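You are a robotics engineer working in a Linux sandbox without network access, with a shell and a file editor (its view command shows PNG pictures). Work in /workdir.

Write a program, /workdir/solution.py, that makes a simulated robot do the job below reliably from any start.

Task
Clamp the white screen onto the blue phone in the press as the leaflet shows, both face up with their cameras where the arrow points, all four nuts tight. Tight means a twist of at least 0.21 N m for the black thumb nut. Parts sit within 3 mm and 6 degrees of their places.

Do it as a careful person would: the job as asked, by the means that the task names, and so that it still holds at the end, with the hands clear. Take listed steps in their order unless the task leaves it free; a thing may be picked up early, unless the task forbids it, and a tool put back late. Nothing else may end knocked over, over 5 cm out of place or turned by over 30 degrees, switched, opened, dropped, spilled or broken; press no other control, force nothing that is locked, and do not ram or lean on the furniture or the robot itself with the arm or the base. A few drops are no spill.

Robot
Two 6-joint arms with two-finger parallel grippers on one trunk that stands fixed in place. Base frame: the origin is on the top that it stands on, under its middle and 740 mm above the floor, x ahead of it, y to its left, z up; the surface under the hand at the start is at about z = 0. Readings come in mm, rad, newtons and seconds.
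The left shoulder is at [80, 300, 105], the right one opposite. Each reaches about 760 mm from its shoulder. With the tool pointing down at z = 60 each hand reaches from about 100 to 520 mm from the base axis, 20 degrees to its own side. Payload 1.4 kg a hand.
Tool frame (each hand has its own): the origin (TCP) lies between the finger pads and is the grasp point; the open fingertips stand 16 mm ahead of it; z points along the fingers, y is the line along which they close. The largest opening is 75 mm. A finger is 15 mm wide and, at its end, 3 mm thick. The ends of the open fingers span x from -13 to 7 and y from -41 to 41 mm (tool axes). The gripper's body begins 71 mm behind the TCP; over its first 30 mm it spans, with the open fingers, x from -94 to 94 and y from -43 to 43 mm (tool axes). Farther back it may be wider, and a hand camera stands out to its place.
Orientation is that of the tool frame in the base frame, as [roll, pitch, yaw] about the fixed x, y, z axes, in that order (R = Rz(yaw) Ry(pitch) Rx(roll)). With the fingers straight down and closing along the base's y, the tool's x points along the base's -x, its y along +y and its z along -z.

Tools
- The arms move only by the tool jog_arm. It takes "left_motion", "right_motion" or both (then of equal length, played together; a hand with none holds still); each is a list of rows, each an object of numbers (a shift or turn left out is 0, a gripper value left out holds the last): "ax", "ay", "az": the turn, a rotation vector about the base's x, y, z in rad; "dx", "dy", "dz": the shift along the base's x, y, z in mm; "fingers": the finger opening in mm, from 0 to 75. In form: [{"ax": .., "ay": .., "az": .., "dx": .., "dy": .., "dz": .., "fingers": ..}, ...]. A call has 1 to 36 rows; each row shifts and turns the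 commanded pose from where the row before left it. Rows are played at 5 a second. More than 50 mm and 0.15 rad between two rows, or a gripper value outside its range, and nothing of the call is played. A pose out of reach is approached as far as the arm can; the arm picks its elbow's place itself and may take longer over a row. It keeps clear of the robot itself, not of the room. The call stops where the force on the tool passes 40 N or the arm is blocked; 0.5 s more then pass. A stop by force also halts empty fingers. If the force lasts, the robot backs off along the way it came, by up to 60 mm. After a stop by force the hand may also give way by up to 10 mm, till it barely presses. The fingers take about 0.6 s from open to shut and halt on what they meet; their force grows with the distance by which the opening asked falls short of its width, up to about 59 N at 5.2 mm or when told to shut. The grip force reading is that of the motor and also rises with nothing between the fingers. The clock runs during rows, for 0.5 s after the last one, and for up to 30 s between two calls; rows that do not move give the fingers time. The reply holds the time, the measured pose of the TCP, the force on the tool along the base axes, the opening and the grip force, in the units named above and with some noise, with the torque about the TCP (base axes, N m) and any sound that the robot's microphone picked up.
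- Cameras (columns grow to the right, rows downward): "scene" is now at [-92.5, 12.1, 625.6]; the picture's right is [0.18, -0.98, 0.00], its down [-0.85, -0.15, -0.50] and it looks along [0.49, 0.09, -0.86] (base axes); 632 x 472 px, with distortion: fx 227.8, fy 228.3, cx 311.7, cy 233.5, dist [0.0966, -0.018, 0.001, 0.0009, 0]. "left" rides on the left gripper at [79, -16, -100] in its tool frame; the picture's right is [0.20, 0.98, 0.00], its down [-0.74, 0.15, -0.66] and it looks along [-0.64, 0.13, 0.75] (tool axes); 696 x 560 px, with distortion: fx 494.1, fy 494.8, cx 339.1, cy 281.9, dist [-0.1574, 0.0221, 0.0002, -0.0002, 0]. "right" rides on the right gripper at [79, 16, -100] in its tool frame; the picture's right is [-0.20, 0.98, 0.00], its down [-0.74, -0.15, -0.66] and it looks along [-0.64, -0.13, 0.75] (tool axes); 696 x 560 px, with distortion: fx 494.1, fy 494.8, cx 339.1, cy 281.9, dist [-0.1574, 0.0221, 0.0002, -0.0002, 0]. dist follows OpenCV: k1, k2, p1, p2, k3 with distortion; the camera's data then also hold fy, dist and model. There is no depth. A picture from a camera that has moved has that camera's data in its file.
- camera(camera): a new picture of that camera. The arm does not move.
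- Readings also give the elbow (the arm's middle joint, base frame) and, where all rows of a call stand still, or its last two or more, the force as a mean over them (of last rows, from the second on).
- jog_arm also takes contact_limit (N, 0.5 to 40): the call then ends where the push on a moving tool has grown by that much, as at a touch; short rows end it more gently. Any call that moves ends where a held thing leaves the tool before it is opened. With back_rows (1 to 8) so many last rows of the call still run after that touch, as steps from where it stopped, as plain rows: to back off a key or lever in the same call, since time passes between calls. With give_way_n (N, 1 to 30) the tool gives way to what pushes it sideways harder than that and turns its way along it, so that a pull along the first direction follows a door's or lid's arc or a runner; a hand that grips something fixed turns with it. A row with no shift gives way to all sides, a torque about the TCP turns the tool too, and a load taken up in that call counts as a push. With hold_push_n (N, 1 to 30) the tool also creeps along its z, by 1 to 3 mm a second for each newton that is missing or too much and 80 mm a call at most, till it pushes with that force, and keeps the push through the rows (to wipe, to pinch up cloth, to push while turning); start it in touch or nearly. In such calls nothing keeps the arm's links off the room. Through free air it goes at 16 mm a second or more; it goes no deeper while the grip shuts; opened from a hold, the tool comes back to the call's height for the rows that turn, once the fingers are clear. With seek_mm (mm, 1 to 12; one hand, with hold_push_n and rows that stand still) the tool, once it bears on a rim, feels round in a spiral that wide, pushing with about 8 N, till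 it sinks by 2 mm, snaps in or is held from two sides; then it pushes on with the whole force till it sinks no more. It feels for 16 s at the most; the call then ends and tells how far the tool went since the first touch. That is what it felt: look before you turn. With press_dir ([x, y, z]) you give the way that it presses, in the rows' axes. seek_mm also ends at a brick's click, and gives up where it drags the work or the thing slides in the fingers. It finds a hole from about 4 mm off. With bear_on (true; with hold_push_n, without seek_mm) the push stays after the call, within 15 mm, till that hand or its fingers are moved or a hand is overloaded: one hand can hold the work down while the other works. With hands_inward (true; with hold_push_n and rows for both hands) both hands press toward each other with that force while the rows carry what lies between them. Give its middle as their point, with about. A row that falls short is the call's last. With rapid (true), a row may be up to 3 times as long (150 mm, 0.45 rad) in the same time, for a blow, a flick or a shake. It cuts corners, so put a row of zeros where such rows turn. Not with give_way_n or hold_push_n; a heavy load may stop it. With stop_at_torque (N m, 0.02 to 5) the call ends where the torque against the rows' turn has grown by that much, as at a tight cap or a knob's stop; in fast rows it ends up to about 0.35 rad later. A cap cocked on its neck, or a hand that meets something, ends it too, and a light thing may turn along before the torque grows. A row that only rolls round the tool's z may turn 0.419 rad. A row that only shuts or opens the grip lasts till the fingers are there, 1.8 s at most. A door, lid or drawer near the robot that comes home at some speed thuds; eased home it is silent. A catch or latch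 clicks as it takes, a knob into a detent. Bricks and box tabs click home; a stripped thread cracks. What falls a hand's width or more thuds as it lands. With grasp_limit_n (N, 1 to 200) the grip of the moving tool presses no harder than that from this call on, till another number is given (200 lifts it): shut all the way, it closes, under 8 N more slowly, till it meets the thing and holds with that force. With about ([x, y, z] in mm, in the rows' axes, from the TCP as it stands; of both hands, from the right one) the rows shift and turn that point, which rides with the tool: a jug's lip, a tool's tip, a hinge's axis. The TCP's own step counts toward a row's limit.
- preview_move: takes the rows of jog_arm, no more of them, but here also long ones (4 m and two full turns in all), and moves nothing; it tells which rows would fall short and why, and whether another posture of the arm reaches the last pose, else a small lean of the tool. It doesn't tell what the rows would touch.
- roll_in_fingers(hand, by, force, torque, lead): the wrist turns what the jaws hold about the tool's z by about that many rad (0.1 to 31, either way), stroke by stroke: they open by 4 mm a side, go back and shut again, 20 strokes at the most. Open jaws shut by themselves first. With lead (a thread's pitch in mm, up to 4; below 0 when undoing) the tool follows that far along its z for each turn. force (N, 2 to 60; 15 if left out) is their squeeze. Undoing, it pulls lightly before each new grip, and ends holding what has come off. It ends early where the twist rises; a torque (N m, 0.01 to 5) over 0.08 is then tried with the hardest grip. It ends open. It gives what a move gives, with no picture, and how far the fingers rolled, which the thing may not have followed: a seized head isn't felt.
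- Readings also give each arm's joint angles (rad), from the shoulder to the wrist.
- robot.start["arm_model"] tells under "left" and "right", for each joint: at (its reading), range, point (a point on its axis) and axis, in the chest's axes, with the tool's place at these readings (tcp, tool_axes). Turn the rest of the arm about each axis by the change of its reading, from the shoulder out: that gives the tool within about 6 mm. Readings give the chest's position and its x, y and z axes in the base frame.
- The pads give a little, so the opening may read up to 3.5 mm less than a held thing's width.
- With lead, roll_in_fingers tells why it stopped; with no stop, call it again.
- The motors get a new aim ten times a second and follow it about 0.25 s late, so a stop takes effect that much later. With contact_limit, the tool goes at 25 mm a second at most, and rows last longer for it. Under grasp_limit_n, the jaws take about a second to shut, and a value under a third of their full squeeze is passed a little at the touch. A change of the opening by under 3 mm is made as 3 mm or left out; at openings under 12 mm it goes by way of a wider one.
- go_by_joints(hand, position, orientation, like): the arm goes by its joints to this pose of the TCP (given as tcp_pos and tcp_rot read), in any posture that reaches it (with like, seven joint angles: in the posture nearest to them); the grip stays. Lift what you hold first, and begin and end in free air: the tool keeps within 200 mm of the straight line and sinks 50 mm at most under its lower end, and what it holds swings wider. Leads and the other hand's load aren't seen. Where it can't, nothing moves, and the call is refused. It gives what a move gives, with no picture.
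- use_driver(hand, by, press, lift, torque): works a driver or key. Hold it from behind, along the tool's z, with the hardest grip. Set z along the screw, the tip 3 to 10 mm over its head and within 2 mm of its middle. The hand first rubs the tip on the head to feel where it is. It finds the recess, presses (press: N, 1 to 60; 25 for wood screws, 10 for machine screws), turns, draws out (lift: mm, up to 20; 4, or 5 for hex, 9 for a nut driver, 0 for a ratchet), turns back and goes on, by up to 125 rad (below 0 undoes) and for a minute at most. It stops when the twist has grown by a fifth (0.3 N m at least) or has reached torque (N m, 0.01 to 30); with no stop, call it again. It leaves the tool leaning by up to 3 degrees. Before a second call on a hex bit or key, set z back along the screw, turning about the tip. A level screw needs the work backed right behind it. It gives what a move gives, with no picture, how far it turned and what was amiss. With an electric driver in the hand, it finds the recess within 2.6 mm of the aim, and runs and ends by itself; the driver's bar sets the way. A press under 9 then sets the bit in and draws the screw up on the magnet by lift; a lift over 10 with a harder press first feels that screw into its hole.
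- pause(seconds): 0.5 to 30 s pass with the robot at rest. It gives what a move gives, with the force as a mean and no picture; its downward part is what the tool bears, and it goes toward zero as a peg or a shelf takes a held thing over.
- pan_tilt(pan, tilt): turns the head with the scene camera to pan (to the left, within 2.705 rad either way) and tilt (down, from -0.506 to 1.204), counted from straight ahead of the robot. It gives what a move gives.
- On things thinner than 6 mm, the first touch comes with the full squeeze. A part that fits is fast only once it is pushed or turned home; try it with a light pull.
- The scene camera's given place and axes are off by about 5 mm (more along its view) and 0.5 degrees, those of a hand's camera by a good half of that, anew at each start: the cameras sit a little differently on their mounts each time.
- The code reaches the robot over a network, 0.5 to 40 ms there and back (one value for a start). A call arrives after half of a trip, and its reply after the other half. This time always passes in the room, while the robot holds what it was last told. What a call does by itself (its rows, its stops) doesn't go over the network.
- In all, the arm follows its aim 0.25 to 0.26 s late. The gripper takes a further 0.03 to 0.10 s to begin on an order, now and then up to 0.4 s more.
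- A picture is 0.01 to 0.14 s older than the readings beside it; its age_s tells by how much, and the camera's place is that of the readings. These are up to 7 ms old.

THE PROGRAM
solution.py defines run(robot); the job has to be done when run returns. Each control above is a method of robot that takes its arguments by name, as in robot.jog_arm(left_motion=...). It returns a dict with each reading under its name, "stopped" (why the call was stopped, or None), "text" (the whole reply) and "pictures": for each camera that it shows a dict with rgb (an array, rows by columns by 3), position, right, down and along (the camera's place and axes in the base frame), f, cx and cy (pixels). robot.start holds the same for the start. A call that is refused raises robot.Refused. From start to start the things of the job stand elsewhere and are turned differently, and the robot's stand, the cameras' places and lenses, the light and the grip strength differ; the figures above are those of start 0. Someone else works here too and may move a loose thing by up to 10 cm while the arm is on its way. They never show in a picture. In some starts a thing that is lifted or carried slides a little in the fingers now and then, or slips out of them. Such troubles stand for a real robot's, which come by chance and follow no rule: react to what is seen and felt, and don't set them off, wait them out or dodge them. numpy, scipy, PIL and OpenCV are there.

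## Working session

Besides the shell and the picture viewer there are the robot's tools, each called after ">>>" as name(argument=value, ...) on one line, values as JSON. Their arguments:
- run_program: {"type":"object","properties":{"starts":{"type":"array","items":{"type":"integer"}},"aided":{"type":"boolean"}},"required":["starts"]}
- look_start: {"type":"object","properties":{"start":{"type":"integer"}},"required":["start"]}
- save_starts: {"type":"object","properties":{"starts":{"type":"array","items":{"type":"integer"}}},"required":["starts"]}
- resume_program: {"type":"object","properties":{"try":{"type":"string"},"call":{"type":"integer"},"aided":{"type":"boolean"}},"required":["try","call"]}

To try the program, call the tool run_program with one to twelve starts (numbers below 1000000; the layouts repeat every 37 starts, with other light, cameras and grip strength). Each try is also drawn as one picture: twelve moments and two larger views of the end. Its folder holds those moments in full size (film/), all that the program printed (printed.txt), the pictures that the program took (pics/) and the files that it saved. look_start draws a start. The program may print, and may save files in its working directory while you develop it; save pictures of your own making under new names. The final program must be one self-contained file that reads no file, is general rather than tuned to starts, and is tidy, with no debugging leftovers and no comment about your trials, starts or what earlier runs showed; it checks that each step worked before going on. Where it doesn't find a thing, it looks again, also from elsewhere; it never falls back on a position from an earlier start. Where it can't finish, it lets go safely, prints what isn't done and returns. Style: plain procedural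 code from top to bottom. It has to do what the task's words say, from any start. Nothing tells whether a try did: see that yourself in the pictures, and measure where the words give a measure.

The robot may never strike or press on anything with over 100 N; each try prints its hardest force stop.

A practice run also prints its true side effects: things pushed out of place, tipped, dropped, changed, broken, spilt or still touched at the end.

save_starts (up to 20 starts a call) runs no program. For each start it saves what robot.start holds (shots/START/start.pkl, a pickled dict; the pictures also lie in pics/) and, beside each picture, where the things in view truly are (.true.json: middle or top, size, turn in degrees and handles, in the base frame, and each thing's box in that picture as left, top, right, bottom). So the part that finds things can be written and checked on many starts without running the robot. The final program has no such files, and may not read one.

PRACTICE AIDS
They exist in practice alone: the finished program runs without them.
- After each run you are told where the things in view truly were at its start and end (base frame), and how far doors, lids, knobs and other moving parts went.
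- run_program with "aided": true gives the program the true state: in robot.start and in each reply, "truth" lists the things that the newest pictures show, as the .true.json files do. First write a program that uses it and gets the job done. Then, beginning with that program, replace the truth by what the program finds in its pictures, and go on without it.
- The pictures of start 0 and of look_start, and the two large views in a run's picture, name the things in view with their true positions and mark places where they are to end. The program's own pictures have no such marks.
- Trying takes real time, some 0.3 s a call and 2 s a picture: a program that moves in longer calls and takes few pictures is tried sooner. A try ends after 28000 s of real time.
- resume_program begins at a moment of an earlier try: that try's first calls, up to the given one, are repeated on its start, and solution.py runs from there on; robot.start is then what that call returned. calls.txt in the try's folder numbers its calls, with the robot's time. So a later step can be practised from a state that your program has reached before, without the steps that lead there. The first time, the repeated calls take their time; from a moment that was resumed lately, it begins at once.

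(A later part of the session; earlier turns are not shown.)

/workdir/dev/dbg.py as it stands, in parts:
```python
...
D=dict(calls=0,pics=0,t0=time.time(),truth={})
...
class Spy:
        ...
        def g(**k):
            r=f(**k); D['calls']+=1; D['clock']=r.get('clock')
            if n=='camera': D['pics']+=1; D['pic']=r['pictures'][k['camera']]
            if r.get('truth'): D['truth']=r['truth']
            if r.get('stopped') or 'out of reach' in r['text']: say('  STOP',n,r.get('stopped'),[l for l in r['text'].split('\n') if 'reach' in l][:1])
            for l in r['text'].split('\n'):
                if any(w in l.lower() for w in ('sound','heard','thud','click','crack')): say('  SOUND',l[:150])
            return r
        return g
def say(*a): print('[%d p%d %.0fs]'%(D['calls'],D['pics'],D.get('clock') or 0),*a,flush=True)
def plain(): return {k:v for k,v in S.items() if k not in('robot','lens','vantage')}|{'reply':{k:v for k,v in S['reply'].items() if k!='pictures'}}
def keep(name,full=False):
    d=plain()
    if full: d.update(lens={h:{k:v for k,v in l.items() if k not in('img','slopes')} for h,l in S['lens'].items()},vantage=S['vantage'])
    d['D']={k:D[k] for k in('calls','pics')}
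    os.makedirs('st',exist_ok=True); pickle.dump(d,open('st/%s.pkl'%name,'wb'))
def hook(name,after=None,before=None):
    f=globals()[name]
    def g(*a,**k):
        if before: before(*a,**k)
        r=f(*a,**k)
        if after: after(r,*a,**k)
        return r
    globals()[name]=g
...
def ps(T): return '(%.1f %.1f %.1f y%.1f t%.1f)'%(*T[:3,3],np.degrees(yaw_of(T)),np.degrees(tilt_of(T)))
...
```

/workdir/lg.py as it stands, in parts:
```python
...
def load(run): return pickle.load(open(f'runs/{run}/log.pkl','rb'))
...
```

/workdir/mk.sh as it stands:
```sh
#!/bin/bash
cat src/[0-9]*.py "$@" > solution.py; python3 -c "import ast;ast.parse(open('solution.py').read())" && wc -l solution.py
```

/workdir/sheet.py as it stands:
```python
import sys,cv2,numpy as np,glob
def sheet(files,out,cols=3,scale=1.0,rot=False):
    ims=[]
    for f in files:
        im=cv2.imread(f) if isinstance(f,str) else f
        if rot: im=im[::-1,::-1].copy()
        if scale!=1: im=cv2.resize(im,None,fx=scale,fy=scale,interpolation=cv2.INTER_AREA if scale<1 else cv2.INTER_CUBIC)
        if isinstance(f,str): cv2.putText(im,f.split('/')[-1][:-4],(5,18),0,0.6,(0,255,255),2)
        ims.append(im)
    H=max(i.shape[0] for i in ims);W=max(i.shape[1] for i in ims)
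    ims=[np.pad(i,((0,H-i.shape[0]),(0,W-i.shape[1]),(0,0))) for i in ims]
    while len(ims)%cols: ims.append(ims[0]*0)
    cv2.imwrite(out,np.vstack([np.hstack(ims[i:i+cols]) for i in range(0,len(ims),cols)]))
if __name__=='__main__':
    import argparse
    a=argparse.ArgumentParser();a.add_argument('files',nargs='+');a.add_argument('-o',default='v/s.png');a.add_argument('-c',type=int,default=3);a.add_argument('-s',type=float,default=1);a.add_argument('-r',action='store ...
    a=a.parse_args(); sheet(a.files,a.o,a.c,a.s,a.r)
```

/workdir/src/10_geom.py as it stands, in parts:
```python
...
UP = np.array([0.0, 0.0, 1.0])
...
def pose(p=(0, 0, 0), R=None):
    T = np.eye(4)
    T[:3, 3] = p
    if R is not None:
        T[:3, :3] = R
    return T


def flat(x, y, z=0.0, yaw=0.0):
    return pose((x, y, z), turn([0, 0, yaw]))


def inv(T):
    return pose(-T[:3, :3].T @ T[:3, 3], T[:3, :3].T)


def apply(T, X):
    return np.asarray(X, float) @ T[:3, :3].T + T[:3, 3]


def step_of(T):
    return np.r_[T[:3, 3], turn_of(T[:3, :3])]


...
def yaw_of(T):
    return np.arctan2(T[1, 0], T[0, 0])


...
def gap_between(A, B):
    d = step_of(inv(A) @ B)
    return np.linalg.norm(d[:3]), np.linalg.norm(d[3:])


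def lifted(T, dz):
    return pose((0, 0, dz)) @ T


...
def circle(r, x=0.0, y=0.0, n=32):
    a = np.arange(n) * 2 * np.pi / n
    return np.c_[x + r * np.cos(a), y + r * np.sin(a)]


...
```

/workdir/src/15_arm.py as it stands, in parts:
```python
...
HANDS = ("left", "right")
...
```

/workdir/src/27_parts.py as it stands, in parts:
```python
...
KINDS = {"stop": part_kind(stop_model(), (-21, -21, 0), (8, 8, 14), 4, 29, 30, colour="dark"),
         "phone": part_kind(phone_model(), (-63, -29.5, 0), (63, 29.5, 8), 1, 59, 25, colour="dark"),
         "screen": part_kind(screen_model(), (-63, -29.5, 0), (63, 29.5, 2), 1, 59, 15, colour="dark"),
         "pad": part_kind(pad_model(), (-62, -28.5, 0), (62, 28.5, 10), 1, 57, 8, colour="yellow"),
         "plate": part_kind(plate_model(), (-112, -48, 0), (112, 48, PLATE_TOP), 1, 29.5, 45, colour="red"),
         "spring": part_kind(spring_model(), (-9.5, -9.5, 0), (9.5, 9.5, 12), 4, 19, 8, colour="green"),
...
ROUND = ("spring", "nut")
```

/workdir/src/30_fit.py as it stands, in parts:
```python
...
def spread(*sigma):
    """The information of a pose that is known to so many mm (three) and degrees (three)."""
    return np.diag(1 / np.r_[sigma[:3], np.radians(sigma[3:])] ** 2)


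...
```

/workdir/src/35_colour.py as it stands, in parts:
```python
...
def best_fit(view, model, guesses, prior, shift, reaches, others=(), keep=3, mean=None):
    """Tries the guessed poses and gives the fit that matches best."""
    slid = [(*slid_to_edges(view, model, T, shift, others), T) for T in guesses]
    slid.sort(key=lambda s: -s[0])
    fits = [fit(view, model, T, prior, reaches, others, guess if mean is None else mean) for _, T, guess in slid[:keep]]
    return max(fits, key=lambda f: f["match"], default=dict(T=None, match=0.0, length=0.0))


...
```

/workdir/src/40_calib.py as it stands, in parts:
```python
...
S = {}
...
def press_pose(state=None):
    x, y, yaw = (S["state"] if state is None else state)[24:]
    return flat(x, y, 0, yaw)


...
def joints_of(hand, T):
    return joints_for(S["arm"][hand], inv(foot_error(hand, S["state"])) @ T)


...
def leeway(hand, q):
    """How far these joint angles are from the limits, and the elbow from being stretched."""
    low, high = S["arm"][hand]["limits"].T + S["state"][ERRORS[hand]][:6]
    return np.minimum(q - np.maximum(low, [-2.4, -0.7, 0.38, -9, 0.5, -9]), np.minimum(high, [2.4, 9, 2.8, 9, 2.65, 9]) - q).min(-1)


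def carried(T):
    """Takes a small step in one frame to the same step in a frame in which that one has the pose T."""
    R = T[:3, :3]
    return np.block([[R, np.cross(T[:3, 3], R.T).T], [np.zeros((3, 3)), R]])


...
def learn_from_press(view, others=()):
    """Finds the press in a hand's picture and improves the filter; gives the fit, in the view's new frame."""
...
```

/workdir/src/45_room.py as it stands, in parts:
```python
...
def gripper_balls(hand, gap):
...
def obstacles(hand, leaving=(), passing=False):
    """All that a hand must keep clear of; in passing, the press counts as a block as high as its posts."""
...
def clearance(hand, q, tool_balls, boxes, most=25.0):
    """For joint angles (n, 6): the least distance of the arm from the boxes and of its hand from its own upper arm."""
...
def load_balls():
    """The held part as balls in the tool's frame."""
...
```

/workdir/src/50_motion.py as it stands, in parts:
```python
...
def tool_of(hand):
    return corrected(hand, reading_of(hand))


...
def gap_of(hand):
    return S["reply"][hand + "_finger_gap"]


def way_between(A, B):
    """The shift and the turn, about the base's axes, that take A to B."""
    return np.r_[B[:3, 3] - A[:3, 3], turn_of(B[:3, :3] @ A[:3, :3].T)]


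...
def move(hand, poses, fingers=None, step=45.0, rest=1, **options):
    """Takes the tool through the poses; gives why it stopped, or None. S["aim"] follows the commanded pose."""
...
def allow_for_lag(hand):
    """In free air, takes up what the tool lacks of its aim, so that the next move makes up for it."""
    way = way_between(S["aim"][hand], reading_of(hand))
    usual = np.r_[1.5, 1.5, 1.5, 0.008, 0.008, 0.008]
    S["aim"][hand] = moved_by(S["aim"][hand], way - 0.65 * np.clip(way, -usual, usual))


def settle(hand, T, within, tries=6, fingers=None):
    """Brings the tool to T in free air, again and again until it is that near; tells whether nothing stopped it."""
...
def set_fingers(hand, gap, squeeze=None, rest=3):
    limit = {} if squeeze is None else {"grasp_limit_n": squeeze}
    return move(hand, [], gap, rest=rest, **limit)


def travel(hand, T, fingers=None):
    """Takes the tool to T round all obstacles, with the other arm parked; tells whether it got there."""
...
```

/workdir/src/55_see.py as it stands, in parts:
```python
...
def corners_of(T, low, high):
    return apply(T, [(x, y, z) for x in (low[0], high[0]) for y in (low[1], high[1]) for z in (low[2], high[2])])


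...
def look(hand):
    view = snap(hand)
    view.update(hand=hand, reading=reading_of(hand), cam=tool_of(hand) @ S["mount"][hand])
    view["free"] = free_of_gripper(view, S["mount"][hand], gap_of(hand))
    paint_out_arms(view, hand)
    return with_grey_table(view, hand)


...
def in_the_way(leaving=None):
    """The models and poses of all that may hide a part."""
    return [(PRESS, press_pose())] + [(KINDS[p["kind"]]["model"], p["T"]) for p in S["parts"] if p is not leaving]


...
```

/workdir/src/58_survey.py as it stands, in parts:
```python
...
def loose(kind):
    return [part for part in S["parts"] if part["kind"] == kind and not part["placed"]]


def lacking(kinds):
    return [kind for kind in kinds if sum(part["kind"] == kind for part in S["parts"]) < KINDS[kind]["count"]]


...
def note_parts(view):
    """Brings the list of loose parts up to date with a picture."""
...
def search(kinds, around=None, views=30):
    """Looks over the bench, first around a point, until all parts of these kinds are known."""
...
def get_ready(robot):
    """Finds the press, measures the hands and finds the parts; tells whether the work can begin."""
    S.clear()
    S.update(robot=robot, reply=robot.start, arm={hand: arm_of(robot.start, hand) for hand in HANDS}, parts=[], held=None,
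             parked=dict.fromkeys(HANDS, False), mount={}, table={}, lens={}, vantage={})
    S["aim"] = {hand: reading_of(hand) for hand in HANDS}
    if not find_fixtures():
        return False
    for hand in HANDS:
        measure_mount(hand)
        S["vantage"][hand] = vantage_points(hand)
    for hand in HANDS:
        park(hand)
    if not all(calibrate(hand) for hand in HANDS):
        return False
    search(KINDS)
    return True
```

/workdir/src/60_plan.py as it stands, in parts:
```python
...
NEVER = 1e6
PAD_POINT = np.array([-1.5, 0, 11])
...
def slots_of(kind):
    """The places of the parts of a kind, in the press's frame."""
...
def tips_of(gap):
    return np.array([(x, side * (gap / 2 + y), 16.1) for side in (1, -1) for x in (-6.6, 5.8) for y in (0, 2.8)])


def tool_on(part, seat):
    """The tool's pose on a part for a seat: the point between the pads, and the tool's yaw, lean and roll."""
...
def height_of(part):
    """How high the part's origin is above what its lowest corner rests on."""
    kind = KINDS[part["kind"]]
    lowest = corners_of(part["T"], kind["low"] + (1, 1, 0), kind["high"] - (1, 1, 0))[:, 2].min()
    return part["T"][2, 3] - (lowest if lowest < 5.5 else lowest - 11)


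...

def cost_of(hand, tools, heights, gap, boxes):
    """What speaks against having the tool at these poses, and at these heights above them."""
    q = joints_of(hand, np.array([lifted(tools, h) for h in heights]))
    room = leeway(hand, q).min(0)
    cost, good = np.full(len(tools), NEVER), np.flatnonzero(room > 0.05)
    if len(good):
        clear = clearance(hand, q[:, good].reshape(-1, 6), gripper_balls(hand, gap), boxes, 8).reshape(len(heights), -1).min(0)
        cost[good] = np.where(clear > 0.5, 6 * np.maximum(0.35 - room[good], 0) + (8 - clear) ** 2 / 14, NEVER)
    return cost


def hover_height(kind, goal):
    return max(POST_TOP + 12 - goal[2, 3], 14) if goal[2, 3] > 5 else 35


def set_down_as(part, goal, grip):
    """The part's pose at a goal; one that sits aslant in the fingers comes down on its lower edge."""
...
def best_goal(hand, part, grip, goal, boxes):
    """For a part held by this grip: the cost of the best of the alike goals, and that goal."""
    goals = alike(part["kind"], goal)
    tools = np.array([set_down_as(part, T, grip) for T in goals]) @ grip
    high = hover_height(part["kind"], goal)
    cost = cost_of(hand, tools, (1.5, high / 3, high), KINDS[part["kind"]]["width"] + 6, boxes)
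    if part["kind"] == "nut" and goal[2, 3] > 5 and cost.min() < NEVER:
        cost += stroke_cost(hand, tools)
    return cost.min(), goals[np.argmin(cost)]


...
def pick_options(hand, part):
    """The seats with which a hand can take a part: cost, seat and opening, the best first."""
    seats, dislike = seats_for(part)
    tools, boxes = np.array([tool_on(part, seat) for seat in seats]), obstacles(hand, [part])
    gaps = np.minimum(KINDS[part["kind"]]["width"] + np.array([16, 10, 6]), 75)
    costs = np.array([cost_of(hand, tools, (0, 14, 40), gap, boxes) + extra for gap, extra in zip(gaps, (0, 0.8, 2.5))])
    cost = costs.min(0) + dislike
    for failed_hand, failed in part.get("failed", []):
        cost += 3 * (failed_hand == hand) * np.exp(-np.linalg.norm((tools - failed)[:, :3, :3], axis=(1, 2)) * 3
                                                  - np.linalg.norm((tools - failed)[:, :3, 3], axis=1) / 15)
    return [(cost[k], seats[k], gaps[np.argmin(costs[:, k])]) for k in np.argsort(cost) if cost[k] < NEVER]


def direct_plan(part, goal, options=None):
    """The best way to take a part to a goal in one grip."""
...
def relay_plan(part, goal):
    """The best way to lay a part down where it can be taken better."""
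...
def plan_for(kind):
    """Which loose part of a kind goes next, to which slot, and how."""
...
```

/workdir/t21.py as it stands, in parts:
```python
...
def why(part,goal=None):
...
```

```bash
cd /workdir && python3 - <<'E'
p='/workdir/src/60_plan.py'; s=open(p).read()
s=s.replace('''def cost_of(hand, tools, heights, gap, boxes):
    """What speaks against having the tool at these poses, and at these heights above them."""
    q = joints_of(hand, np.array([lifted(tools, h) for h in heights]))
''','''def backed(tools, height):
    """Tool poses drawn up by a height, and a little back where they lean."""
    tools, way = tools.copy(), UP - tools[..., :3, 2]
    tools[..., :3, 3] += height * way / way[..., 2:]
    return tools


def cost_of(hand, stages, gap, boxes):
    """What speaks against taking the tool through the stages; each stage holds a pose for every choice."""
    q = joints_of(hand, np.array(stages))
''').replace("cost, good = np.full(len(tools), NEVER)","cost, good = np.full(len(room), NEVER)").replace(".reshape(len(heights), -1)",".reshape(len(stages), -1)")
s=s.replace("cost_of(hand, tools, (1.5, high / 3, high), KINDS","cost_of(hand, [lifted(tools, h) for h in (1.5, high / 3, high)], KINDS")
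s=s.replace('''    costs = np.array([cost_of(hand, tools, (0, 14, 40), gap, boxes) + extra''','''    stages = [backed(tools, h) for h in (0, 14, 40)]
    costs = np.array([cost_of(hand, stages, gap, boxes) + extra''')
open(p,'w').write(s)
p='/workdir/src/58_survey.py'; s=open(p).read()
s=s.replace('''    search(KINDS)
''','''    search(KINDS)
    S["stands"] = [flat(*part["T"][:2, 3], 0, yaw_of(press_pose())) for part in loose("phone") + loose("screen")]
''')
open(p,'w').write(s)
E
cat > src/65_handle.py <<'E'

# ---------------------------------------------------------------- taking a part


def refit(view, part, prior, shift=10):
    """Fits a part near where it is thought to be."""
    model = KINDS[part["kind"]]["model"]
    reaches = (8, 6, 4, 3, 2, 2) if shift > 10 else (5, 4, 3, 2, 2)
    return best_fit(view, model, [part["T"]], prior, shift, reaches, in_the_way(part), mean=part["T"])


def see_lying(view, part, doubt):
    """Improves the pose of a part that lies on the bench; tells whether it is still there."""
    slant = (2, 2) if part["kind"] in ("phone", "screen") else (0.4, 0.4)
    prior = spread(doubt, doubt, doubt / 2, *slant, 0.1 if part["kind"] in ROUND else doubt)
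    scale = view["f"] / np.linalg.norm(view["cam"][:3, 3] - part["T"][:3, 3])
    found = refit(view, part, prior, int(2 * doubt * scale))
    if found["match"] < 0.62 or found["length"] < 60:
        return False
    part.update(T=found["T"], worth=1)
    return True


def see_held(view, doubt=2.0):
    """Finds how the held part sits in the fingers; tells whether it was seen."""
    part, tool = S["held"], tool_of(view["hand"])
    part["T"] = tool @ inv(S["grip"])
    G = carried(inv(S["grip"] @ pose(PAD_POINT)))
    loose_roll = 3 if part["kind"] == "screen" else 0.6
    prior = G.T @ spread(doubt, 0.4, doubt, loose_roll, doubt, doubt if part["kind"] == "plate" else 0.6) @ G
    found = refit(view, part, prior, int(5 * doubt))
    if found["match"] < 0.55:
        return False
    part["T"], S["grip"] = found["T"], inv(found["T"]) @ tool
    return True


def free_height(hand, tool, lift, least):
    """How far a tool pose must be lifted to be clear for a journey."""
    boxes, balls = obstacles(hand, passing=True), np.vstack([gripper_balls(hand, 75), load_balls()])
    heights = least + np.arange(0, 80, 10)
    q = joints_of(hand, np.array([lift(tool, h) for h in heights]))
    return heights[np.argmax(np.where(leeway(hand, q) > 0.02, clearance(hand, q, balls, boxes, 9), -99))]


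def rise(hand, least=25):
    tool = tool_of(hand)
    stopped = move(hand, [lifted(tool, 12), backed(lifted(tool, 12), free_height(hand, lifted(tool, 12), backed, least - 12))], step=15)
    allow_for_lag(hand)
    return not stopped


def holds(hand):
    return -9 < gap_of(hand) - KINDS[S["held"]["kind"]]["width"] < 3


def take(plan):
    """Picks up the plan's part and lifts it; tells whether the hand has it."""
    hand, part, seat = plan["hand"], plan["part"], plan["seat"]
    kind, planned = KINDS[part["kind"]], part["T"]
    tool = tool_on(part, seat)
    if not travel(hand, backed(tool, free_height(hand, tool, backed, 45)), plan["gap"]):
        return False
    view = look(hand)
    if not see_lying(view, part, 6):
        S["parts"] = [other for other in S["parts"] if other is not part]
        S["last seen"] = planned[:3, 3]
        note_parts(view)
        return False
    if gap_between(planned, part["T"])[0] > 15:
        return False
    low = apply(tool_on(part, seat), tips_of(plan["gap"]))[:, 2].min()
    top = corners_of(part["T"], kind["low"], kind["high"])[:, 2].max() + 28 * (part["kind"] == "plate")
    settle(hand, backed(tool_on(part, seat), top - low + 4), 2, 3)
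    if not see_lying(look(hand), part, 2):
        rise(hand)
        return False
    tool = tool_on(part, seat)
    settle(hand, backed(tool, top - low + 2), 1.5, 3)
    move(hand, [tool], step=6)
    if np.linalg.norm(way_between(tool_of(hand), tool)[:3]) > 1.5:
        allow_for_lag(hand)
        move(hand, [tool], step=6)
    short = way_between(tool, tool_of(hand))[2]
    if short < 3.5:
        if part["kind"] == "screen":
            feel_for_screen(hand, part)
        set_fingers(hand, 0, kind["squeeze"], rest=2)
        S["held"], S["grip"] = part, inv(part["T"]) @ tool_of(hand)
        if holds(hand) and rise(hand) and holds(hand) and see_held(look(hand), 3):
            return True
    let_go(hand, plan["gap"])
    return False


def feel_for_screen(hand, part):
    """Where an edge of the screen is on the bench, brings the fingertips down on the bench beside it."""
    tool = tool_of(hand)
    if apply(tool, tips_of(59))[:, 2].min() - (part["T"][2, 3] - height_of(part)) < 2:
        move(hand, [lifted(tool, -4)], step=2)


def let_go(hand, gap):
    set_fingers(hand, gap, rest=2)
    S["held"] = None
    return rise(hand)


# ---------------------------------------------------------------- putting a part in its place

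# How far above its place a part first meets what guides it.
ENTRY = {"stop": 12, "phone": 14, "screen": 6, "pad": 4, "plate": 34, "spring": 28, "nut": 0}


def see_press(hand):
    """Looks at the held part and at the press; gives the press's pose as the hand sees it, or None."""
    view = look(hand)
    S["held"]["T"] = tool_of(hand) @ inv(S["grip"])
    found = learn_from_press(view, in_the_way()[1:])
    if not see_held(view):
        return None
    return press_pose() if found is None else found["T"]


def put(plan):
    """Carries the held part to its slot and lowers it in; tells whether it went in."""
    hand, part = plan["hand"], S["held"]
    kind = part["kind"]
    cost, goal = best_goal(hand, part, S["grip"], press_pose() @ slots_of(kind)[plan["slot"]], obstacles(hand))
    slot = inv(press_pose()) @ goal
    if not travel(hand, lifted(set_down_as(part, goal, S["grip"]), hover_height(kind, goal)) @ S["grip"]):
        return False
    for attempt in range(6):
        for height in (ENTRY[kind] + 9, ENTRY[kind] + 3)[attempt > 0:]:
            press = see_press(hand)
            if press is None:
                return False
            goal = set_down_as(part, press @ slot, S["grip"])
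            settle(hand, lifted(goal, height) @ S["grip"], 0.8 if height < ENTRY[kind] + 5 else 2, 4)
        if lower_in(hand, kind, goal @ S["grip"]):
            part.update(T=press_pose() @ slot, placed=True, slot=plan["slot"])
            return True
        move(hand, [lifted(goal, ENTRY[kind] + 5) @ S["grip"]], step=6)
        allow_for_lag(hand)
    return False


def lower_in(hand, kind, tool):
    """Lowers the tool to its pose, stirring where the part catches; tells whether it got there."""
    first = max(ENTRY[kind] - 6, 0)
    for radius in (0, 1.2, 2.2):
        ring = [pose((x, y, first)) @ tool for x, y in circle(radius, n=8)] if radius else []
        stopped = move(hand, ring + [lifted(tool, first)], step=3)
        if not stopped and way_between(tool, tool_of(hand))[2] < first + 3:
            stopped = move(hand, [lifted(tool, -1.5)], step=5)
            return not stopped and way_between(tool, tool_of(hand))[2] < 2.5
    return False
E
python3 - <<'E'
p='/workdir/dev/dbg.py'; s=open(p).read()
s=s.replace("def say(*a): print('[%d p%d %.0fs]'%(D['calls'],D['pics'],D.get('clock') or 0),*a,flush=True)",
"def say(*a):\n    with open('log.txt','a') as f: print('[%d p%d]'%(D['calls'],D['pics']),*a,file=f)\ndef tell(*a): say(*a); print(*a)")
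s+='''
def rel(T): return ps(inv(press_pose())@T)
def force(h): return np.array(S['reply'][h+'_wrist_force'])
hook('refit',lambda r,v,p,*a: say(' refit',p['kind'],'%.2f %d'%(r['match'],r['length']),'d',None if r['T'] is None else step_of(inv(p['T'])@r['T'])*[1,1,1,57.3,57.3,57.3]))
hook('plan_for',lambda p,k: say('PLAN',k,None if p is None else '%s slot %s cost %.1f seat %s gap %d at %s'%(p['hand'],p['slot'],p['cost'],p['seat'].round(2).tolist(),p['gap'],ps(p['part']['T']))))
hook('take',lambda r,p: say('TAKE',r,'gap',gap_of(p['hand']),'grip',S['reply'][p['hand']+'_grip_force']))
hook('put',lambda r,p: say('PUT',r))
def _mv(r,h,poses,*a,**k):
    if len(poses) and k.get('step',45)<10: say('  mv',len(poses),'miss',way_between(poses[-1],tool_of(h))*[1,1,1,57.3,57.3,57.3],'F',force(h))
hook('move',_mv)
hook('settle',lambda r,h,T,*a,**k: say('  settle',r,way_between(T,tool_of(h))*[1,1,1,57.3,57.3,57.3],'F',force(h)))
'''
open(p,'w').write(s)
E
cat > dev/e4.py <<'E'
def run(robot):
    ok=get_ready(Spy(robot)); keep('ready',True)
    tell('READY',ok,'lacking',lacking(KINDS),len(S['parts']))
    for kind in ['stop','phone','screen','pad','plate','spring']:
        for n in range(KINDS[kind]['count']+2):
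            if sum(p['placed'] and p['kind']==kind for p in S['parts'])==KINDS[kind]['count']: break
            if lacking([kind]): search([kind],S.get('last seen'),10)
            plan=plan_for(kind)
            if plan is None or plan['slot'] is None: tell('no plan',kind); return
            if take(plan):
                r=put(plan)
                if not r: tell('put failed',kind); return
                part=S['held']; let_go(plan['hand'],KINDS[kind]['width']+7)
                v=look(plan['hand']); f=learn_from_press(v,in_the_way()[1:]); g=refit(v,part,spread(3,3,3,3,3,3))
                say('CHECK',kind,ps(inv(f['T'] if f else press_pose())@g['T']))
            else: tell('take failed',kind)
        keep(kind,True); tell(kind,'done',D['calls'])
E
./mk.sh dev/dbg.py dev/e4.py
```

```text
1716 solution.py
```

>>> run_program(starts=[1,6])

```text
start 1: the program ran to its end; ended at 244 s after 180 calls; force stops 0; side effects: none; picture: runs/012_start1/film.png
truly, at the start (base frame, mm): corner stop middle [93.0, 3.0, 7.0], turned -15.0 degrees; corner stop middle [239.0, -117.0, 7.0], turned -85.0 degrees; corner stop middle [437.0, -138.0, 7.0], turned -38.0 degrees; corner stop middle [226.0, -51.0, 7.0], turned 140.0 degrees; blue phone body middle [384.0, 151.0, 9.0], turned -95.0 degrees; white screen middle [433.0, -20.0, 12.0], turned -84.0 degrees; yellow foam pad middle [219.0, 289.0, 5.0], turned -74.0 degrees; red press plate middle [433.0, -344.0, 17.0], turned 89.0 degrees; rubber spring middle [237.0, 13.0, 6.0], turned -166.0 degrees; rubber spring middle [261.0, -293.0, 6.0], turned 116.0 degrees; rubber spring middle [249.0, -372.0, 6.0], turned 37.0 degrees; rubber spring middle [224.0, -199.0, 6.0], turned 67.0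 degrees; black thumb nut middle [83.0, -104.0, 7.0], turned 26.0 degrees; black thumb nut middle [328.0, -312.0, 7.0], turned 35.0 degrees; black thumb nut middle [326.0, -445.0, 7.0], turned -35.0 degrees; leaflet middle [608.0, -45.0, 133.0], turned -87.0 degrees
truly, at the end (base frame, mm): corner stop middle [356.0, -141.0, 22.0], turned -91.0 degrees; corner stop middle [356.0, -13.0, 22.0], turned 1.0 degrees; corner stop middle [294.0, -13.0, 22.0], turned 90.0 degrees; corner stop middle [295.0, -142.0, 22.0], turned -180.0 degrees; blue phone body middle [326.0, -78.0, 19.0], turned -90.0 degrees; white screen middle [326.0, -78.0, 24.0], turned -90.0 degrees; yellow foam pad middle [219.0, 289.0, 5.0], turned -74.0 degrees; red press plate middle [433.0, -344.0, 17.0], turned 89.0 degrees; rubber spring middle [237.0, 13.0, 6.0], turned -166.0 degrees; rubber spring middle [261.0, -293.0, 6.0], turned 116.0 degrees; rubber spring middle [249.0, -372.0, 6.0], turned 37.0 degrees; rubber spring middle [224.0, -199.0, 6.0], turned 67.0 degrees; black thumb nut middle [192.0, -387.0, 7.0], turned 123.0 degrees; black thumb nut middle [83.0, -104.0, 7.0], turned 26.0 degrees; black thumb nut middle [328.0, -312.0, 7.0], turned 35.0 degrees; black thumb nut middle [326.0, -445.0, 7.0], turned -35.0 degrees
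READY True lacking [] 16
take failed stop
take failed stop
stop done 131
phone done 155
screen done 180
no plan pad

start 6: the program ran to its end; ended at 302 s after 224 calls; force stops 0; side effects: pr screen is still touched; picture: runs/012_start6/film.png
truly, at the start (base frame, mm): corner stop middle [452.0, 32.0, 7.0], turned -167.0 degrees; corner stop middle [250.0, 381.0, 7.0], turned 86.0 degrees; corner stop middle [166.0, 123.0, 7.0], turned -24.0 degrees; corner stop middle [151.0, -13.0, 7.0], turned -6.0 degrees; blue phone body middle [357.0, 289.0, 4.0], turned -115.0 degrees; white screen middle [450.0, 133.0, 12.0], turned -90.0 degrees; yellow foam pad middle [515.0, 452.0, 5.0], turned 166.0 degrees; red press plate middle [483.0, -242.0, 17.0], turned -5.0 degrees; rubber spring middle [118.0, -117.0, 6.0], turned 113.0 degrees; rubber spring middle [247.0, -34.0, 6.0], turned -48.0 degrees; rubber spring middle [443.0, -50.0, 6.0], turned -131.0 degrees; rubber spring middle [246.0, -282.0, 6.0], turned 120.0 degrees; black thumb nut middle [341.0, -137.0, 7.0], turned -129.0 degrees; black thumb nut middle [234.0, 183.0, 7.0], turned -87.0 degrees; black thumb nut middle [267.0, -213.0, 7.0], turned -176.0 degrees; black thumb nut middle [214.0, -341.0, 7.0], turned -136.0 degrees
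truly, at the end (base frame, mm): corner stop middle [295.0, 9.0, 22.0], turned -180.0 degrees; corner stop middle [356.0, 137.0, 22.0], turned 1.0 degrees; corner stop middle [356.0, 9.0, 22.0], turned -93.0 degrees; corner stop middle [294.0, 137.0, 22.0], turned 90.0 degrees; blue phone body middle [326.0, 73.0, 19.0], turned -90.0 degrees; white screen middle [326.0, 72.0, 34.0], turned -90.0 degrees; red press plate middle [483.0, -242.0, 17.0], turned -5.0 degrees; rubber spring middle [118.0, -117.0, 6.0], turned 113.0 degrees; rubber spring middle [247.0, -34.0, 6.0], turned -48.0 degrees; rubber spring middle [443.0, -50.0, 6.0], turned -131.0 degrees; rubber spring middle [246.0, -282.0, 6.0], turned 120.0 degrees; black thumb nut middle [341.0, -137.0, 7.0], turned -129.0 degrees; black thumb nut middle [234.0, 183.0, 7.0], turned -87.0 degrees; black thumb nut middle [267.0, -213.0, 7.0], turned -176.0 degrees; black thumb nut middle [214.0, -341.0, 7.0], turned -136.0 degrees; leaflet middle [604.0, 99.0, 133.0], turned -92.0 degrees
READY True lacking [] 16
stop done 146
phone done 169
put failed screen
```

```bash
cd /workdir && grep -v spot runs/012_start1/log.txt | awk '/READY/{f=1} f' | cut -c1-150 | head -90
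```

```text
[41 p19] READY True lacking [] 16
[41 p19] PLAN stop right slot 1 cost 1.8 seat [-6.5, -2.0, -1.57, 0.26, 0.0] gap 45 at (231.1 -47.8 -1.3 y141.4 t0.0)
[43 p20]  refit stop 0.04 18 d [10.8  2.9 -0.6 -0.   0.   0. ]
[43 p20] TAKE False gap 44.8 grip 0.0
[43 p20] take failed stop
[43 p20] PLAN stop right slot 1 cost 1.8 seat [-6.5, -2.0, -1.57, 0.26, 0.0] gap 45 at (205.4 -16.1 -0.8 y135.4 t0.2)
[45 p21]  refit stop 0.00 1 d [-4.  -6.3  1.7 -0.  -0.  -0.8]
[45 p21] TAKE False gap 44.8 grip 0.1
[45 p21] take failed stop
[45 p21] PLAN stop right slot 2 cost 2.0 seat [-2.0, -6.5, 0.0, 0.26, 0.0] gap 45 at (462.6 -126.0 -0.9 y-35.9 t0.0)
[47 p22]  refit stop 0.99 402 d [ 0.8 -0.1  0.2 -0.  -0.   0. ]
[49 p22]   settle True [-0.5 -0.  -1.4 -0.1 -0.  -0.1] F [2.2 0.9 0.7]
[50 p23]  refit stop 0.97 442 d [ 1.  -0.4 -0.   0.  -0.  -0.1]
[51 p23]   settle True [-0.7 -0.6 -1.4 -0.2  0.2 -0.1] F [ 0.6  0.3 -0.1]
[52 p23]   mv 1 miss [-1.  -0.3  1.4 -0.1 -0.  -0.2] F [0.6 0.3 1.5]
[53 p23]   mv 1 miss [-0.5 -0.1 -0.3 -0.2  0.  -0.3] F [-1.1  0.8  1.7]
[56 p24]  refit stop 0.92 311 d [-0.4 -0.5  0.1 -0.8 -0.3  0.7]
[56 p24] TAKE True gap 28.4 grip 28.3
[58 p25] press right 0.89 1170 (339.5 -70.6 0.0 y-88.3 t0.0)
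[58 p25]  refit stop 0.96 326 d [-0.1 -0.   0.  -0.2  0.2 -0. ]
[60 p25]   settle True [-1.2 -0.4  0.6 -0.3  0.1  0.1] F [-3.  -2.2 -0.4]
[61 p26] press right 0.71 1148 (339.5 -70.6 0.0 y-88.3 t0.0)
[61 p26]  refit stop 0.97 332 d [ 0.1 -0.1 -0.1 -0.2 -0.2 -0.1]
[63 p26]   settle True [-0.1  0.1  1.   0.2 -0.2 -0.1] F [ 0.9 -0.1  2.5]
[64 p26]   mv 1 miss [-0.3 -0.3  0.7 -0.  -0.1  0. ] F [0.4 0.3 2. ]
[65 p26]   mv 1 miss [-0.2 -0.6  1.2 -0.1  0.  -0.1] F [ 0.2 -0.4  2.9]
[65 p26] PUT True
[68 p27] press right 0.86 1242 (339.5 -70.6 0.0 y-88.3 t0.0)
[68 p27]  refit stop 0.96 380 d [ 0.  -0.4 -0.1 -0.2 -0.1 -0.2]
[68 p27] CHECK stop (-70.8 -37.5 13.9 y179.9 t0.2)
[68 p27] PLAN stop right slot 3 cost 2.1 seat [-6.5, -2.0, 1.57, 0.39, 0.0] gap 45 at (262.2 -116.4 -0.8 y-83.1 t0.1)
[70 p28]  refit stop 0.92 369 d [ 1.7  0.1 -0.3  0.  -0.1  0.1]
[71 p28]   settle True [-0.8  0.3  0.6 -0.1  0.1 -0.3] F [-0.8  0.5  0.6]
[72 p29]  refit stop 0.98 424 d [ 0.7  0.4 -0.1 -0.  -0.  -0. ]
[73 p29]   settle True [ 0.2  0.1  0.8 -0.2 -0.  -0.3] F [ 0.5 -0.9  1.2]
[74 p29]   mv 1 miss [-0.4 -1.4 -0.7  0.1 -0.1 -0.5] F [-0.8  0.8  1.2]
[75 p29]   mv 1 miss [-0.8 -0.8 -0.8  0.  -0.1 -0.4] F [-1.2 -1.   0.6]
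[78 p30]  refit stop 0.98 329 d [-0.2 -0.3 -0.1  0.1 -0.1 -0. ]
[78 p30] TAKE True gap 28.4 grip 27.1
[80 p31] press right 0.84 912 (339.5 -70.6 0.0 y-88.3 t0.0)
[80 p31]  refit stop 0.94 328 d [-0.1 -0.1 -1.1  1.7  0.1  0.1]
[81 p31]   settle True [-0.3 -0.5 -0.1  0.2  0.5  0. ] F [-0.1 -0.7  2.1]
[82 p32] press right 0.84 1139 (339.5 -70.6 0.0 y-88.3 t0.0)
[82 p32]  refit stop 0.97 335 d [ 0.   0.4 -0.2  0.3  0.1  0.1]
[83 p32]   settle True [-0.4  0.1 -0.7  0.1  0.2  0.3] F [ 0.6 -0.3  1.3]
[84 p32]   mv 1 miss [-1.2 -0.5  4.9 -0.   0.4  0.4] F [ 0.3 -0.1 13.1]
[85 p32]   mv 9 miss [ 0.4  0.3 -1.8 -0.1  0.   0.5] F [1.  1.  0.1]
[86 p32]   mv 1 miss [ 0.1  0.2  1.  -0.1  0.   0.5] F [-0.2 -0.4  5.7]
[86 p32] PUT True
[89 p33] press right 0.88 1035 (339.5 -70.6 0.0 y-88.3 t0.0)
[89 p33]  refit stop 0.95 367 d [ 0.4 -0.1  0.5  0.3 -0.2  0.5]
[89 p33] CHECK stop (-70.7 36.8 14.0 y90.6 t0.2)
[89 p33] PLAN stop right slot 1 cost 2.2 seat [-6.5, -2.0, -1.57, 0.0, 0.0] gap 45 at (169.7 27.8 -1.0 y118.0 t0.1)
[91 p34]  refit stop 0.95 385 d [-0.6  2.5 -0.5  0.   0.1 -0.1]
[92 p34]   settle True [-1.1 -0.1  2.   0.1 -0.   0.5] F [-0.2  0.2  0.8]
[93 p35]  refit stop 0.96 439 d [ 0.5 -0.2 -0.2 -0.   0.1  0. ]
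[94 p35]   settle True [ 0.  -0.5  1.5  0.1  0.1  0.3] F [-0.5  0.   2.4]
[95 p35]   mv 1 miss [ 0.6 -0.3 -0.8  0.1  0.1  0. ] F [0.2 0.5 0.9]
[98 p36]  refit stop 0.89 325 d [-0.2 -1.8  0.4  0.1  0.2 -0.2]
[98 p36] TAKE True gap 28.4 grip 28.4
[100 p37] press right 0.88 1439 (339.5 -70.6 0.0 y-88.3 t0.0)
[100 p37]  refit stop 0.92 336 d [ 0.  -0.1 -0.1  0.   0.1 -0.1]
[101 p37]   settle True [ 1.3 -1.3 -0.2  0.1 -0.3 -0.2] F [-0.5  0.5  1.3]
[102 p38] press right 0.82 1494 (339.6 -70.6 0.0 y-88.3 t0.0)
[102 p38]  refit stop 0.91 290 d [-0.   0.   0.  -0.1  0.1 -0. ]
[104 p38]   settle True [-0.1 -0.2 -0.3 -0.1  0.1  0. ] F [-2.3 -1.   1.2]
[105 p38]   mv 1 miss [-0.1  0.7  0.9  0.   0.4 -0.1] F [0.3 0.7 1.7]
[106 p38]   mv 1 miss [-0.6  1.6  1.8 -0.1  0.1  0.1] F [1.3 0.  6.3]
[106 p38] PUT True
[109 p39] press right 0.85 1460 (339.6 -70.6 0.0 y-88.3 t0.0)
[109 p39]  refit stop 0.97 332 d [ 0.3  0.8  0.1  0.1  0.1 -0. ]
[109 p39] CHECK stop (70.4 -36.9 14.2 y-90.0 t0.2)
[109 p39] PLAN stop right slot 0 cost 2.5 seat [-2.0, -6.5, 0.0, -0.39, 0.0] gap 45 at (112.5 7.5 -2.3 y-12.8 t0.1)
[111 p40]  refit stop 0.90 356 d [-1.8  0.6  1.  -0.1  0.1  0.1]
[113 p40]   settle True [-1.3  0.6  0.1 -0.2 -0.1 -0.2] F [-1.7 -3.2  0.5]
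[114 p41]  refit stop 0.95 438 d [ 0.8  0.7 -0.1 -0.1  0.1 -0.2]
[115 p41]   settle True [-0.3  1.  -0.4 -0.4  0.1 -0.1] F [-2.5 -1.4  1. ]
[116 p41]   mv 1 miss [ 1.3 -0.   0.9 -0.2 -0.1 -0. ] F [ 0.6 -0.4  2.4]
[117 p41]   mv 1 miss [ 1.2 -0.   0.8 -0.2 -0.1 -0. ] F [-0.2 -0.4  0.8]
[120 p42]  refit stop 0.85 328 d [ 0.1  0.8 -0.4  0.1  0.3 -0.3]
[120 p42] TAKE True gap 28.0 grip 27.6
[122 p43] press right 0.88 1419 (339.7 -70.5 0.0 y-88.3 t0.0)
[122 p43]  refit stop 0.85 330 d [-0.   0.   0.2  0.  -0.1 -0. ]
[123 p43]   settle True [-1.5  0.2  1.3 -0.2 -0.4 -0.2] F [-0.2 -0.4  0.7]
[124 p44] press right 0.85 1593 (339.9 -70.4 0.0 y-88.2 t0.0)
[124 p44]  refit stop 0.87 339 d [-0.   0.   0.1  0.1  0.   0. ]
[125 p44]   settle True [-0.3  0.3  0.5 -0.1  0.1 -0.2] F [-0.6  0.   2.1]
[126 p44]   mv 1 miss [ 0.3  0.8  3.7  0.6  0.5 -0.4] F [ 0.  -3.   8.3]
[127 p44]   mv 9 miss [ 0.3  0.4  0.7  0.1  0.6 -0.2] F [ 0.2 -2.   0.7]
[128 p44]   mv 1 miss [ 0.7 -0.4  1.3  0.1  0.6 -0.3] F [-0.8 -0.4  1.6]
```

```bash
cd /workdir && grep -v spot runs/012_start6/log.txt | awk '/PLAN phone/{f=1} f' | cut -c1-150 | head -60; grep CHECK runs/012*/log.txt
```

```text
[146 p50] PLAN phone left slot 0 cost 2.8 seat [0.0, 0.0, 0.0, 0.0, 0.0] gap 75 at (354.6 289.4 -2.0 y-114.8 t0.4)
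[148 p51]  refit phone 0.99 2041 d [-0.7  1.1  0.8  0.5  0.4  0.1]
[150 p51]   settle True [ 0.2 -0.8 -0.2 -0.  -0.1  0. ] F [-2.1 -0.6  2.5]
[151 p52]  refit phone 1.00 2578 d [-0.3 -0.  -0.6 -0.  -0.   0.1]
[152 p52]   settle True [-0.4 -0.5 -1.   0.   0.1 -0.1] F [-2.6 -0.5 -0.1]
[153 p52]   mv 1 miss [-0.4  0.7 -0.6 -0.   0.  -0.1] F [ 0.9 -2.8  3.7]
[156 p53]  refit phone 1.00 2819 d [-0.  -0.2  0.2  0.  -0.1 -0. ]
[156 p53] TAKE True gap 58.6 grip 21.6
[158 p54] press left 0.95 594 (322.0 72.5 0.0 y-90.3 t0.0)
[158 p54]  refit phone 1.00 2818 d [ 0. -0.  0. -0. -0. -0.]
[159 p54]   settle True [-1.1 -0.2  2.6 -0.2  0.1 -0.4] F [ 0.1 -0.4  0.6]
[160 p55] press left 0.85 1085 (322.0 72.5 0.0 y-90.3 t0.0)
[160 p55]  refit phone 1.00 2819 d [-0. -0. -0.  0.  0. -0.]
[164 p55]   settle True [ 0.7 -1.   0.1 -0.3  0.   0.2] F [-3.5  3.5 -2. ]
[165 p55]   mv 1 miss [ 0.1 -0.  -0.1  0.  -0.1  0.1] F [ 0.  -0.8 -0.1]
[166 p55]   mv 1 miss [-0.  -0.2  1.   0.  -0.1 -0. ] F [ 3.2 -3.8  6.5]
[166 p55] PUT True
[169 p56] press left 0.85 1266 (322.0 72.4 0.0 y-90.3 t0.0)
[169 p56]  refit phone 0.99 1843 d [-0.8  0.   0.5  0.2  0.3  0.1]
[169 p56] CHECK phone (-0.2 -0.2 13.9 y0.1 t0.3)
[169 p56] phone done 169
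[169 p56] PLAN screen left slot 0 cost 3.9 seat [0.0, 0.0, 0.0, 0.13, 0.0] gap 69 at (448.3 132.6 10.6 y-90.1 t0.3)
[171 p57]  refit screen 1.00 1552 d [ 1.9 -0.6 -0.3  0.3 -0.3 -0.4]
[173 p57]   settle True [ 0.1 -0.8 -0.6  0.4  0.  -0.1] F [ 2.1  0.2 -0.4]
[174 p58]  refit screen 1.00 1951 d [ 0.   0.1  0.5  0.2  0.1 -0.1]
[175 p58]   settle True [ 0.6 -0.6  0.5  0.1  0.   0.2] F [ 1.  -0.2  0.9]
[176 p58]   mv 1 miss [ 0.7 -0.3  1.2  0.1 -0.1  0.1] F [0.3 0.6 2.1]
[179 p59]  refit screen 0.95 1805 d [ 0.3  0.5  1.8 -0.2  0.   0.1]
[179 p59] TAKE True gap 58.6 grip 9.6
[181 p60] press left 0.96 612 (322.0 72.4 0.0 y-90.3 t0.0)
[181 p60]  refit screen 0.93 1775 d [ 0.  0. -0.  0. -0.  0.]
[183 p60]   settle True [ 0.1  0.2  0.3  0.  -0.2 -0.2] F [ 0.4 -0.3  0.6]
[184 p61] press left 0.86 1154 (322.0 72.4 0.0 y-90.3 t0.0)
[184 p61]  refit screen 0.92 1746 d [-0.1  0.   0.2 -0.   0.1 -0. ]
[185 p61]   settle True [-0.2 -0.1  0.6  0.  -0.1  0.1] F [0.2 0.7 2.1]
[186 p61]   mv 1 miss [-0.7 -0.5  4.6 -0.1 -0.3 -0. ] F [ 3.  -2.6 14.9]
[187 p61]   mv 9 miss [-1.1 -0.8  4.8  0.  -0.5  0. ] F [ 2.3 -0.8 12.3]
[188 p61]   mv 9 miss [-0.6  0.   4.7  0.6 -0.8  0.2] F [ 0.7 -2.2 12.8]
[189 p61]   mv 1 miss [-0.3 -0.1 -1.5  0.4 -0.4  0.2] F [-1.9  0.6 -2.5]
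[190 p62] press left 0.84 1118 (322.0 72.4 0.0 y-90.3 t0.0)
[190 p62]  refit screen 0.92 1749 d [-0.   0.   0.  -0.1 -0.   0. ]
[193 p62]   settle True [-0.  -0.7  0.1  0.1 -0.2  0.2] F [ 0.4 -1.6  0. ]
[194 p62]   mv 1 miss [-0.7  0.1  3.4  0.2 -0.2  0.2] F [ 0.4 -3.  12.3]
[195 p62]   mv 9 miss [-0.3  0.3  3.6  0.3 -0.1  0.3] F [-1.5 -2.3  8.9]
[196 p62]   mv 9 miss [-0.2  0.1  3.8  0.3 -0.1  0.3] F [-0.9 -1.5  8.9]
[197 p62]   mv 1 miss [-0.4 -0.2 -2.3  0.2  0.2  0.3] F [ 0.4 -0.2 -2.7]
[198 p63] press left 0.85 1135 (322.0 72.4 0.0 y-90.3 t0.0)
[198 p63]  refit screen 0.92 1746 d [-0.  0.  0. -0.  0. -0.]
[199 p63]   settle True [-0.3 -0.3 -0.3  0.1  0.2  0.2] F [ 2.8 -2.5 -0.1]
[200 p63]   mv 1 miss [-0.9  0.3  3.6  0.   0.   0.2] F [ 1.7 -1.9  9.8]
[201 p63]   mv 9 miss [-0.6  0.3  4.   0.1  0.   0.2] F [ 1.1 -0.8  7. ]
[202 p63]   mv 9 miss [-1.   0.   3.6  0.   0.   0. ] F [ 0.5 -2.4 10. ]
[203 p63]   mv 1 miss [-0.7 -0.5 -1.4  0.   0.   0. ] F [ 0.2  1.  -2. ]
[204 p64] press left 0.85 1134 (322.0 72.4 0.0 y-90.3 t0.0)
[204 p64]  refit screen 0.92 1744 d [ 0.   0.  -0.1  0.1  0.   0. ]
[205 p64]   settle True [-0.5 -0.4  0.7  0.1 -0.1 -0. ] F [ 1.1 -1.5  0.5]
[206 p64]   mv 1 miss [-0.4 -0.2  4.5 -0.3  0.1  0.1] F [ 1.4 -3.2  8.3]
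[207 p64]   mv 9 miss [-0.3 -0.1  4.4 -0.3  0.1  0.1] F [ 0.7 -3.1  7.9]
[208 p64]   mv 9 miss [-0.2 -0.2  4.4 -0.1  0.2  0.1] F [ 1.4 -2.   7.9]
[209 p64]   mv 1 miss [ 0.3  0.2 -0.4 -0.1  0.2  0.1] F [ 0.1 -0.9 -2.8]
runs/012_start1/log.txt:[68 p27] CHECK stop (-70.8 -37.5 13.9 y179.9 t0.2)
runs/012_start1/log.txt:[89 p33] CHECK stop (-70.7 36.8 14.0 y90.6 t0.2)
runs/012_start1/log.txt:[109 p39] CHECK stop (70.4 -36.9 14.2 y-90.0 t0.2)
runs/012_start1/log.txt:[131 p45] CHECK stop (70.6 37.1 13.5 y-0.2 t0.2)
runs/012_start1/log.txt:[155 p51] CHECK phone (0.6 0.5 13.7 y0.2 t0.1)
runs/012_start1/log.txt:[180 p57] CHECK screen (0.7 0.6 21.5 y0.1 t0.5)
runs/012_start6/log.txt:[78 p32] CHECK stop (-70.4 37.1 13.3 y89.7 t0.8)
runs/012_start6/log.txt:[100 p38] CHECK stop (70.9 -36.6 13.2 y-89.7 t0.4)
runs/012_start6/log.txt:[124 p44] CHECK stop (71.1 37.4 13.0 y-0.3 t0.1)
runs/012_start6/log.txt:[146 p50] CHECK stop (-70.2 -37.2 13.2 y-179.6 t0.2)
runs/012_start6/log.txt:[169 p56] CHECK phone (-0.2 -0.2 13.9 y0.1 t0.3)
```

```bash
cd /workdir && cat >> dv.py <<'E'
def loadst(run,name):
    import glob
    S.clear(); S.update(pickle.load(open(glob.glob(f'/workdir/runs/{run}*/st/{name}.pkl')[0],'rb')))
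E
python3 - <<'E'
from t21 import *
loadst('012_start1','screen'); p=loose('pad')[0]; print(ps(p['T'])); why(p)
g=press_pose()@slots_of('pad')[0]
for h in HANDS:
    for c,seat,gap in pick_options(h,p)[:12]:
        print(h,round(c,1),seat,gap,best_goal(h,p,inv(p['T'])@tool_on(p,seat),g,obstacles(h,[p]))[0])
print({k:v for k,v in direct_plan(p,g).items() if k in('cost','hand','seat')}); print({k:v for k,v in relay_plan(p,g).items() if k in('cost','hand','seat','goal')})
E
```

```text
(223.6 294.8 -2.5 y107.4 t0.1)
   left 57 best [-14.     0.     3.14  -0.26   0.  ] clear 53.6 own 56.1 box 7 [ 60. 300.  60.] [15. 15. 60.] opts 53
   right 4 best [-14.     0.     0.     0.77   0.  ] clear -10.2 own 99.0 box 74 [334. 286. 235.] [0. 0. 0.] opts 0
left 0.2 [0.   0.   3.14 0.   0.  ] 73 1000000.0
left 0.4 [ 0.    0.    3.14 -0.13  0.  ] 73 1000000.0
left 0.7 [0. 0. 0. 0. 0.] 73 1000000.0
left 0.8 [-14.     0.     3.14   0.     0.  ] 73 1000000.0
left 0.8 [ 0.    0.    3.14 -0.26  0.  ] 73 1000000.0
left 0.8 [0.   0.   3.14 0.13 0.  ] 73 1000000.0
left 0.9 [0.   0.   0.   0.13 0.  ] 73 1000000.0
left 1.1 [14.    0.    3.14  0.    0.  ] 73 1000000.0
left 1.1 [-14.     0.     3.14  -0.13   0.  ] 73 1000000.0
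left 1.2 [ 0.    0.    0.   -0.13  0.  ] 73 1000000.0
left 1.2 [14.    0.    3.14 -0.13  0.  ] 73 1000000.0
left 1.4 [0.   0.   3.14 0.26 0.  ] 73 1000000.0
{'cost': 1000000.0}
{'cost': np.float64(1.983363442070134), 'hand': 'left', 'seat': array([0.  , 0.  , 3.14, 0.  , 0.  ]), 'goal': array([[  0.28,   0.96,   0.  , 211.85],
       [ -0.96,   0.28,   0.  , 133.17],
       [  0.  ,   0.  ,   1.  ,   0.  ],
       [  0.  ,   0.  ,   0.  ,   1.  ]])}
```

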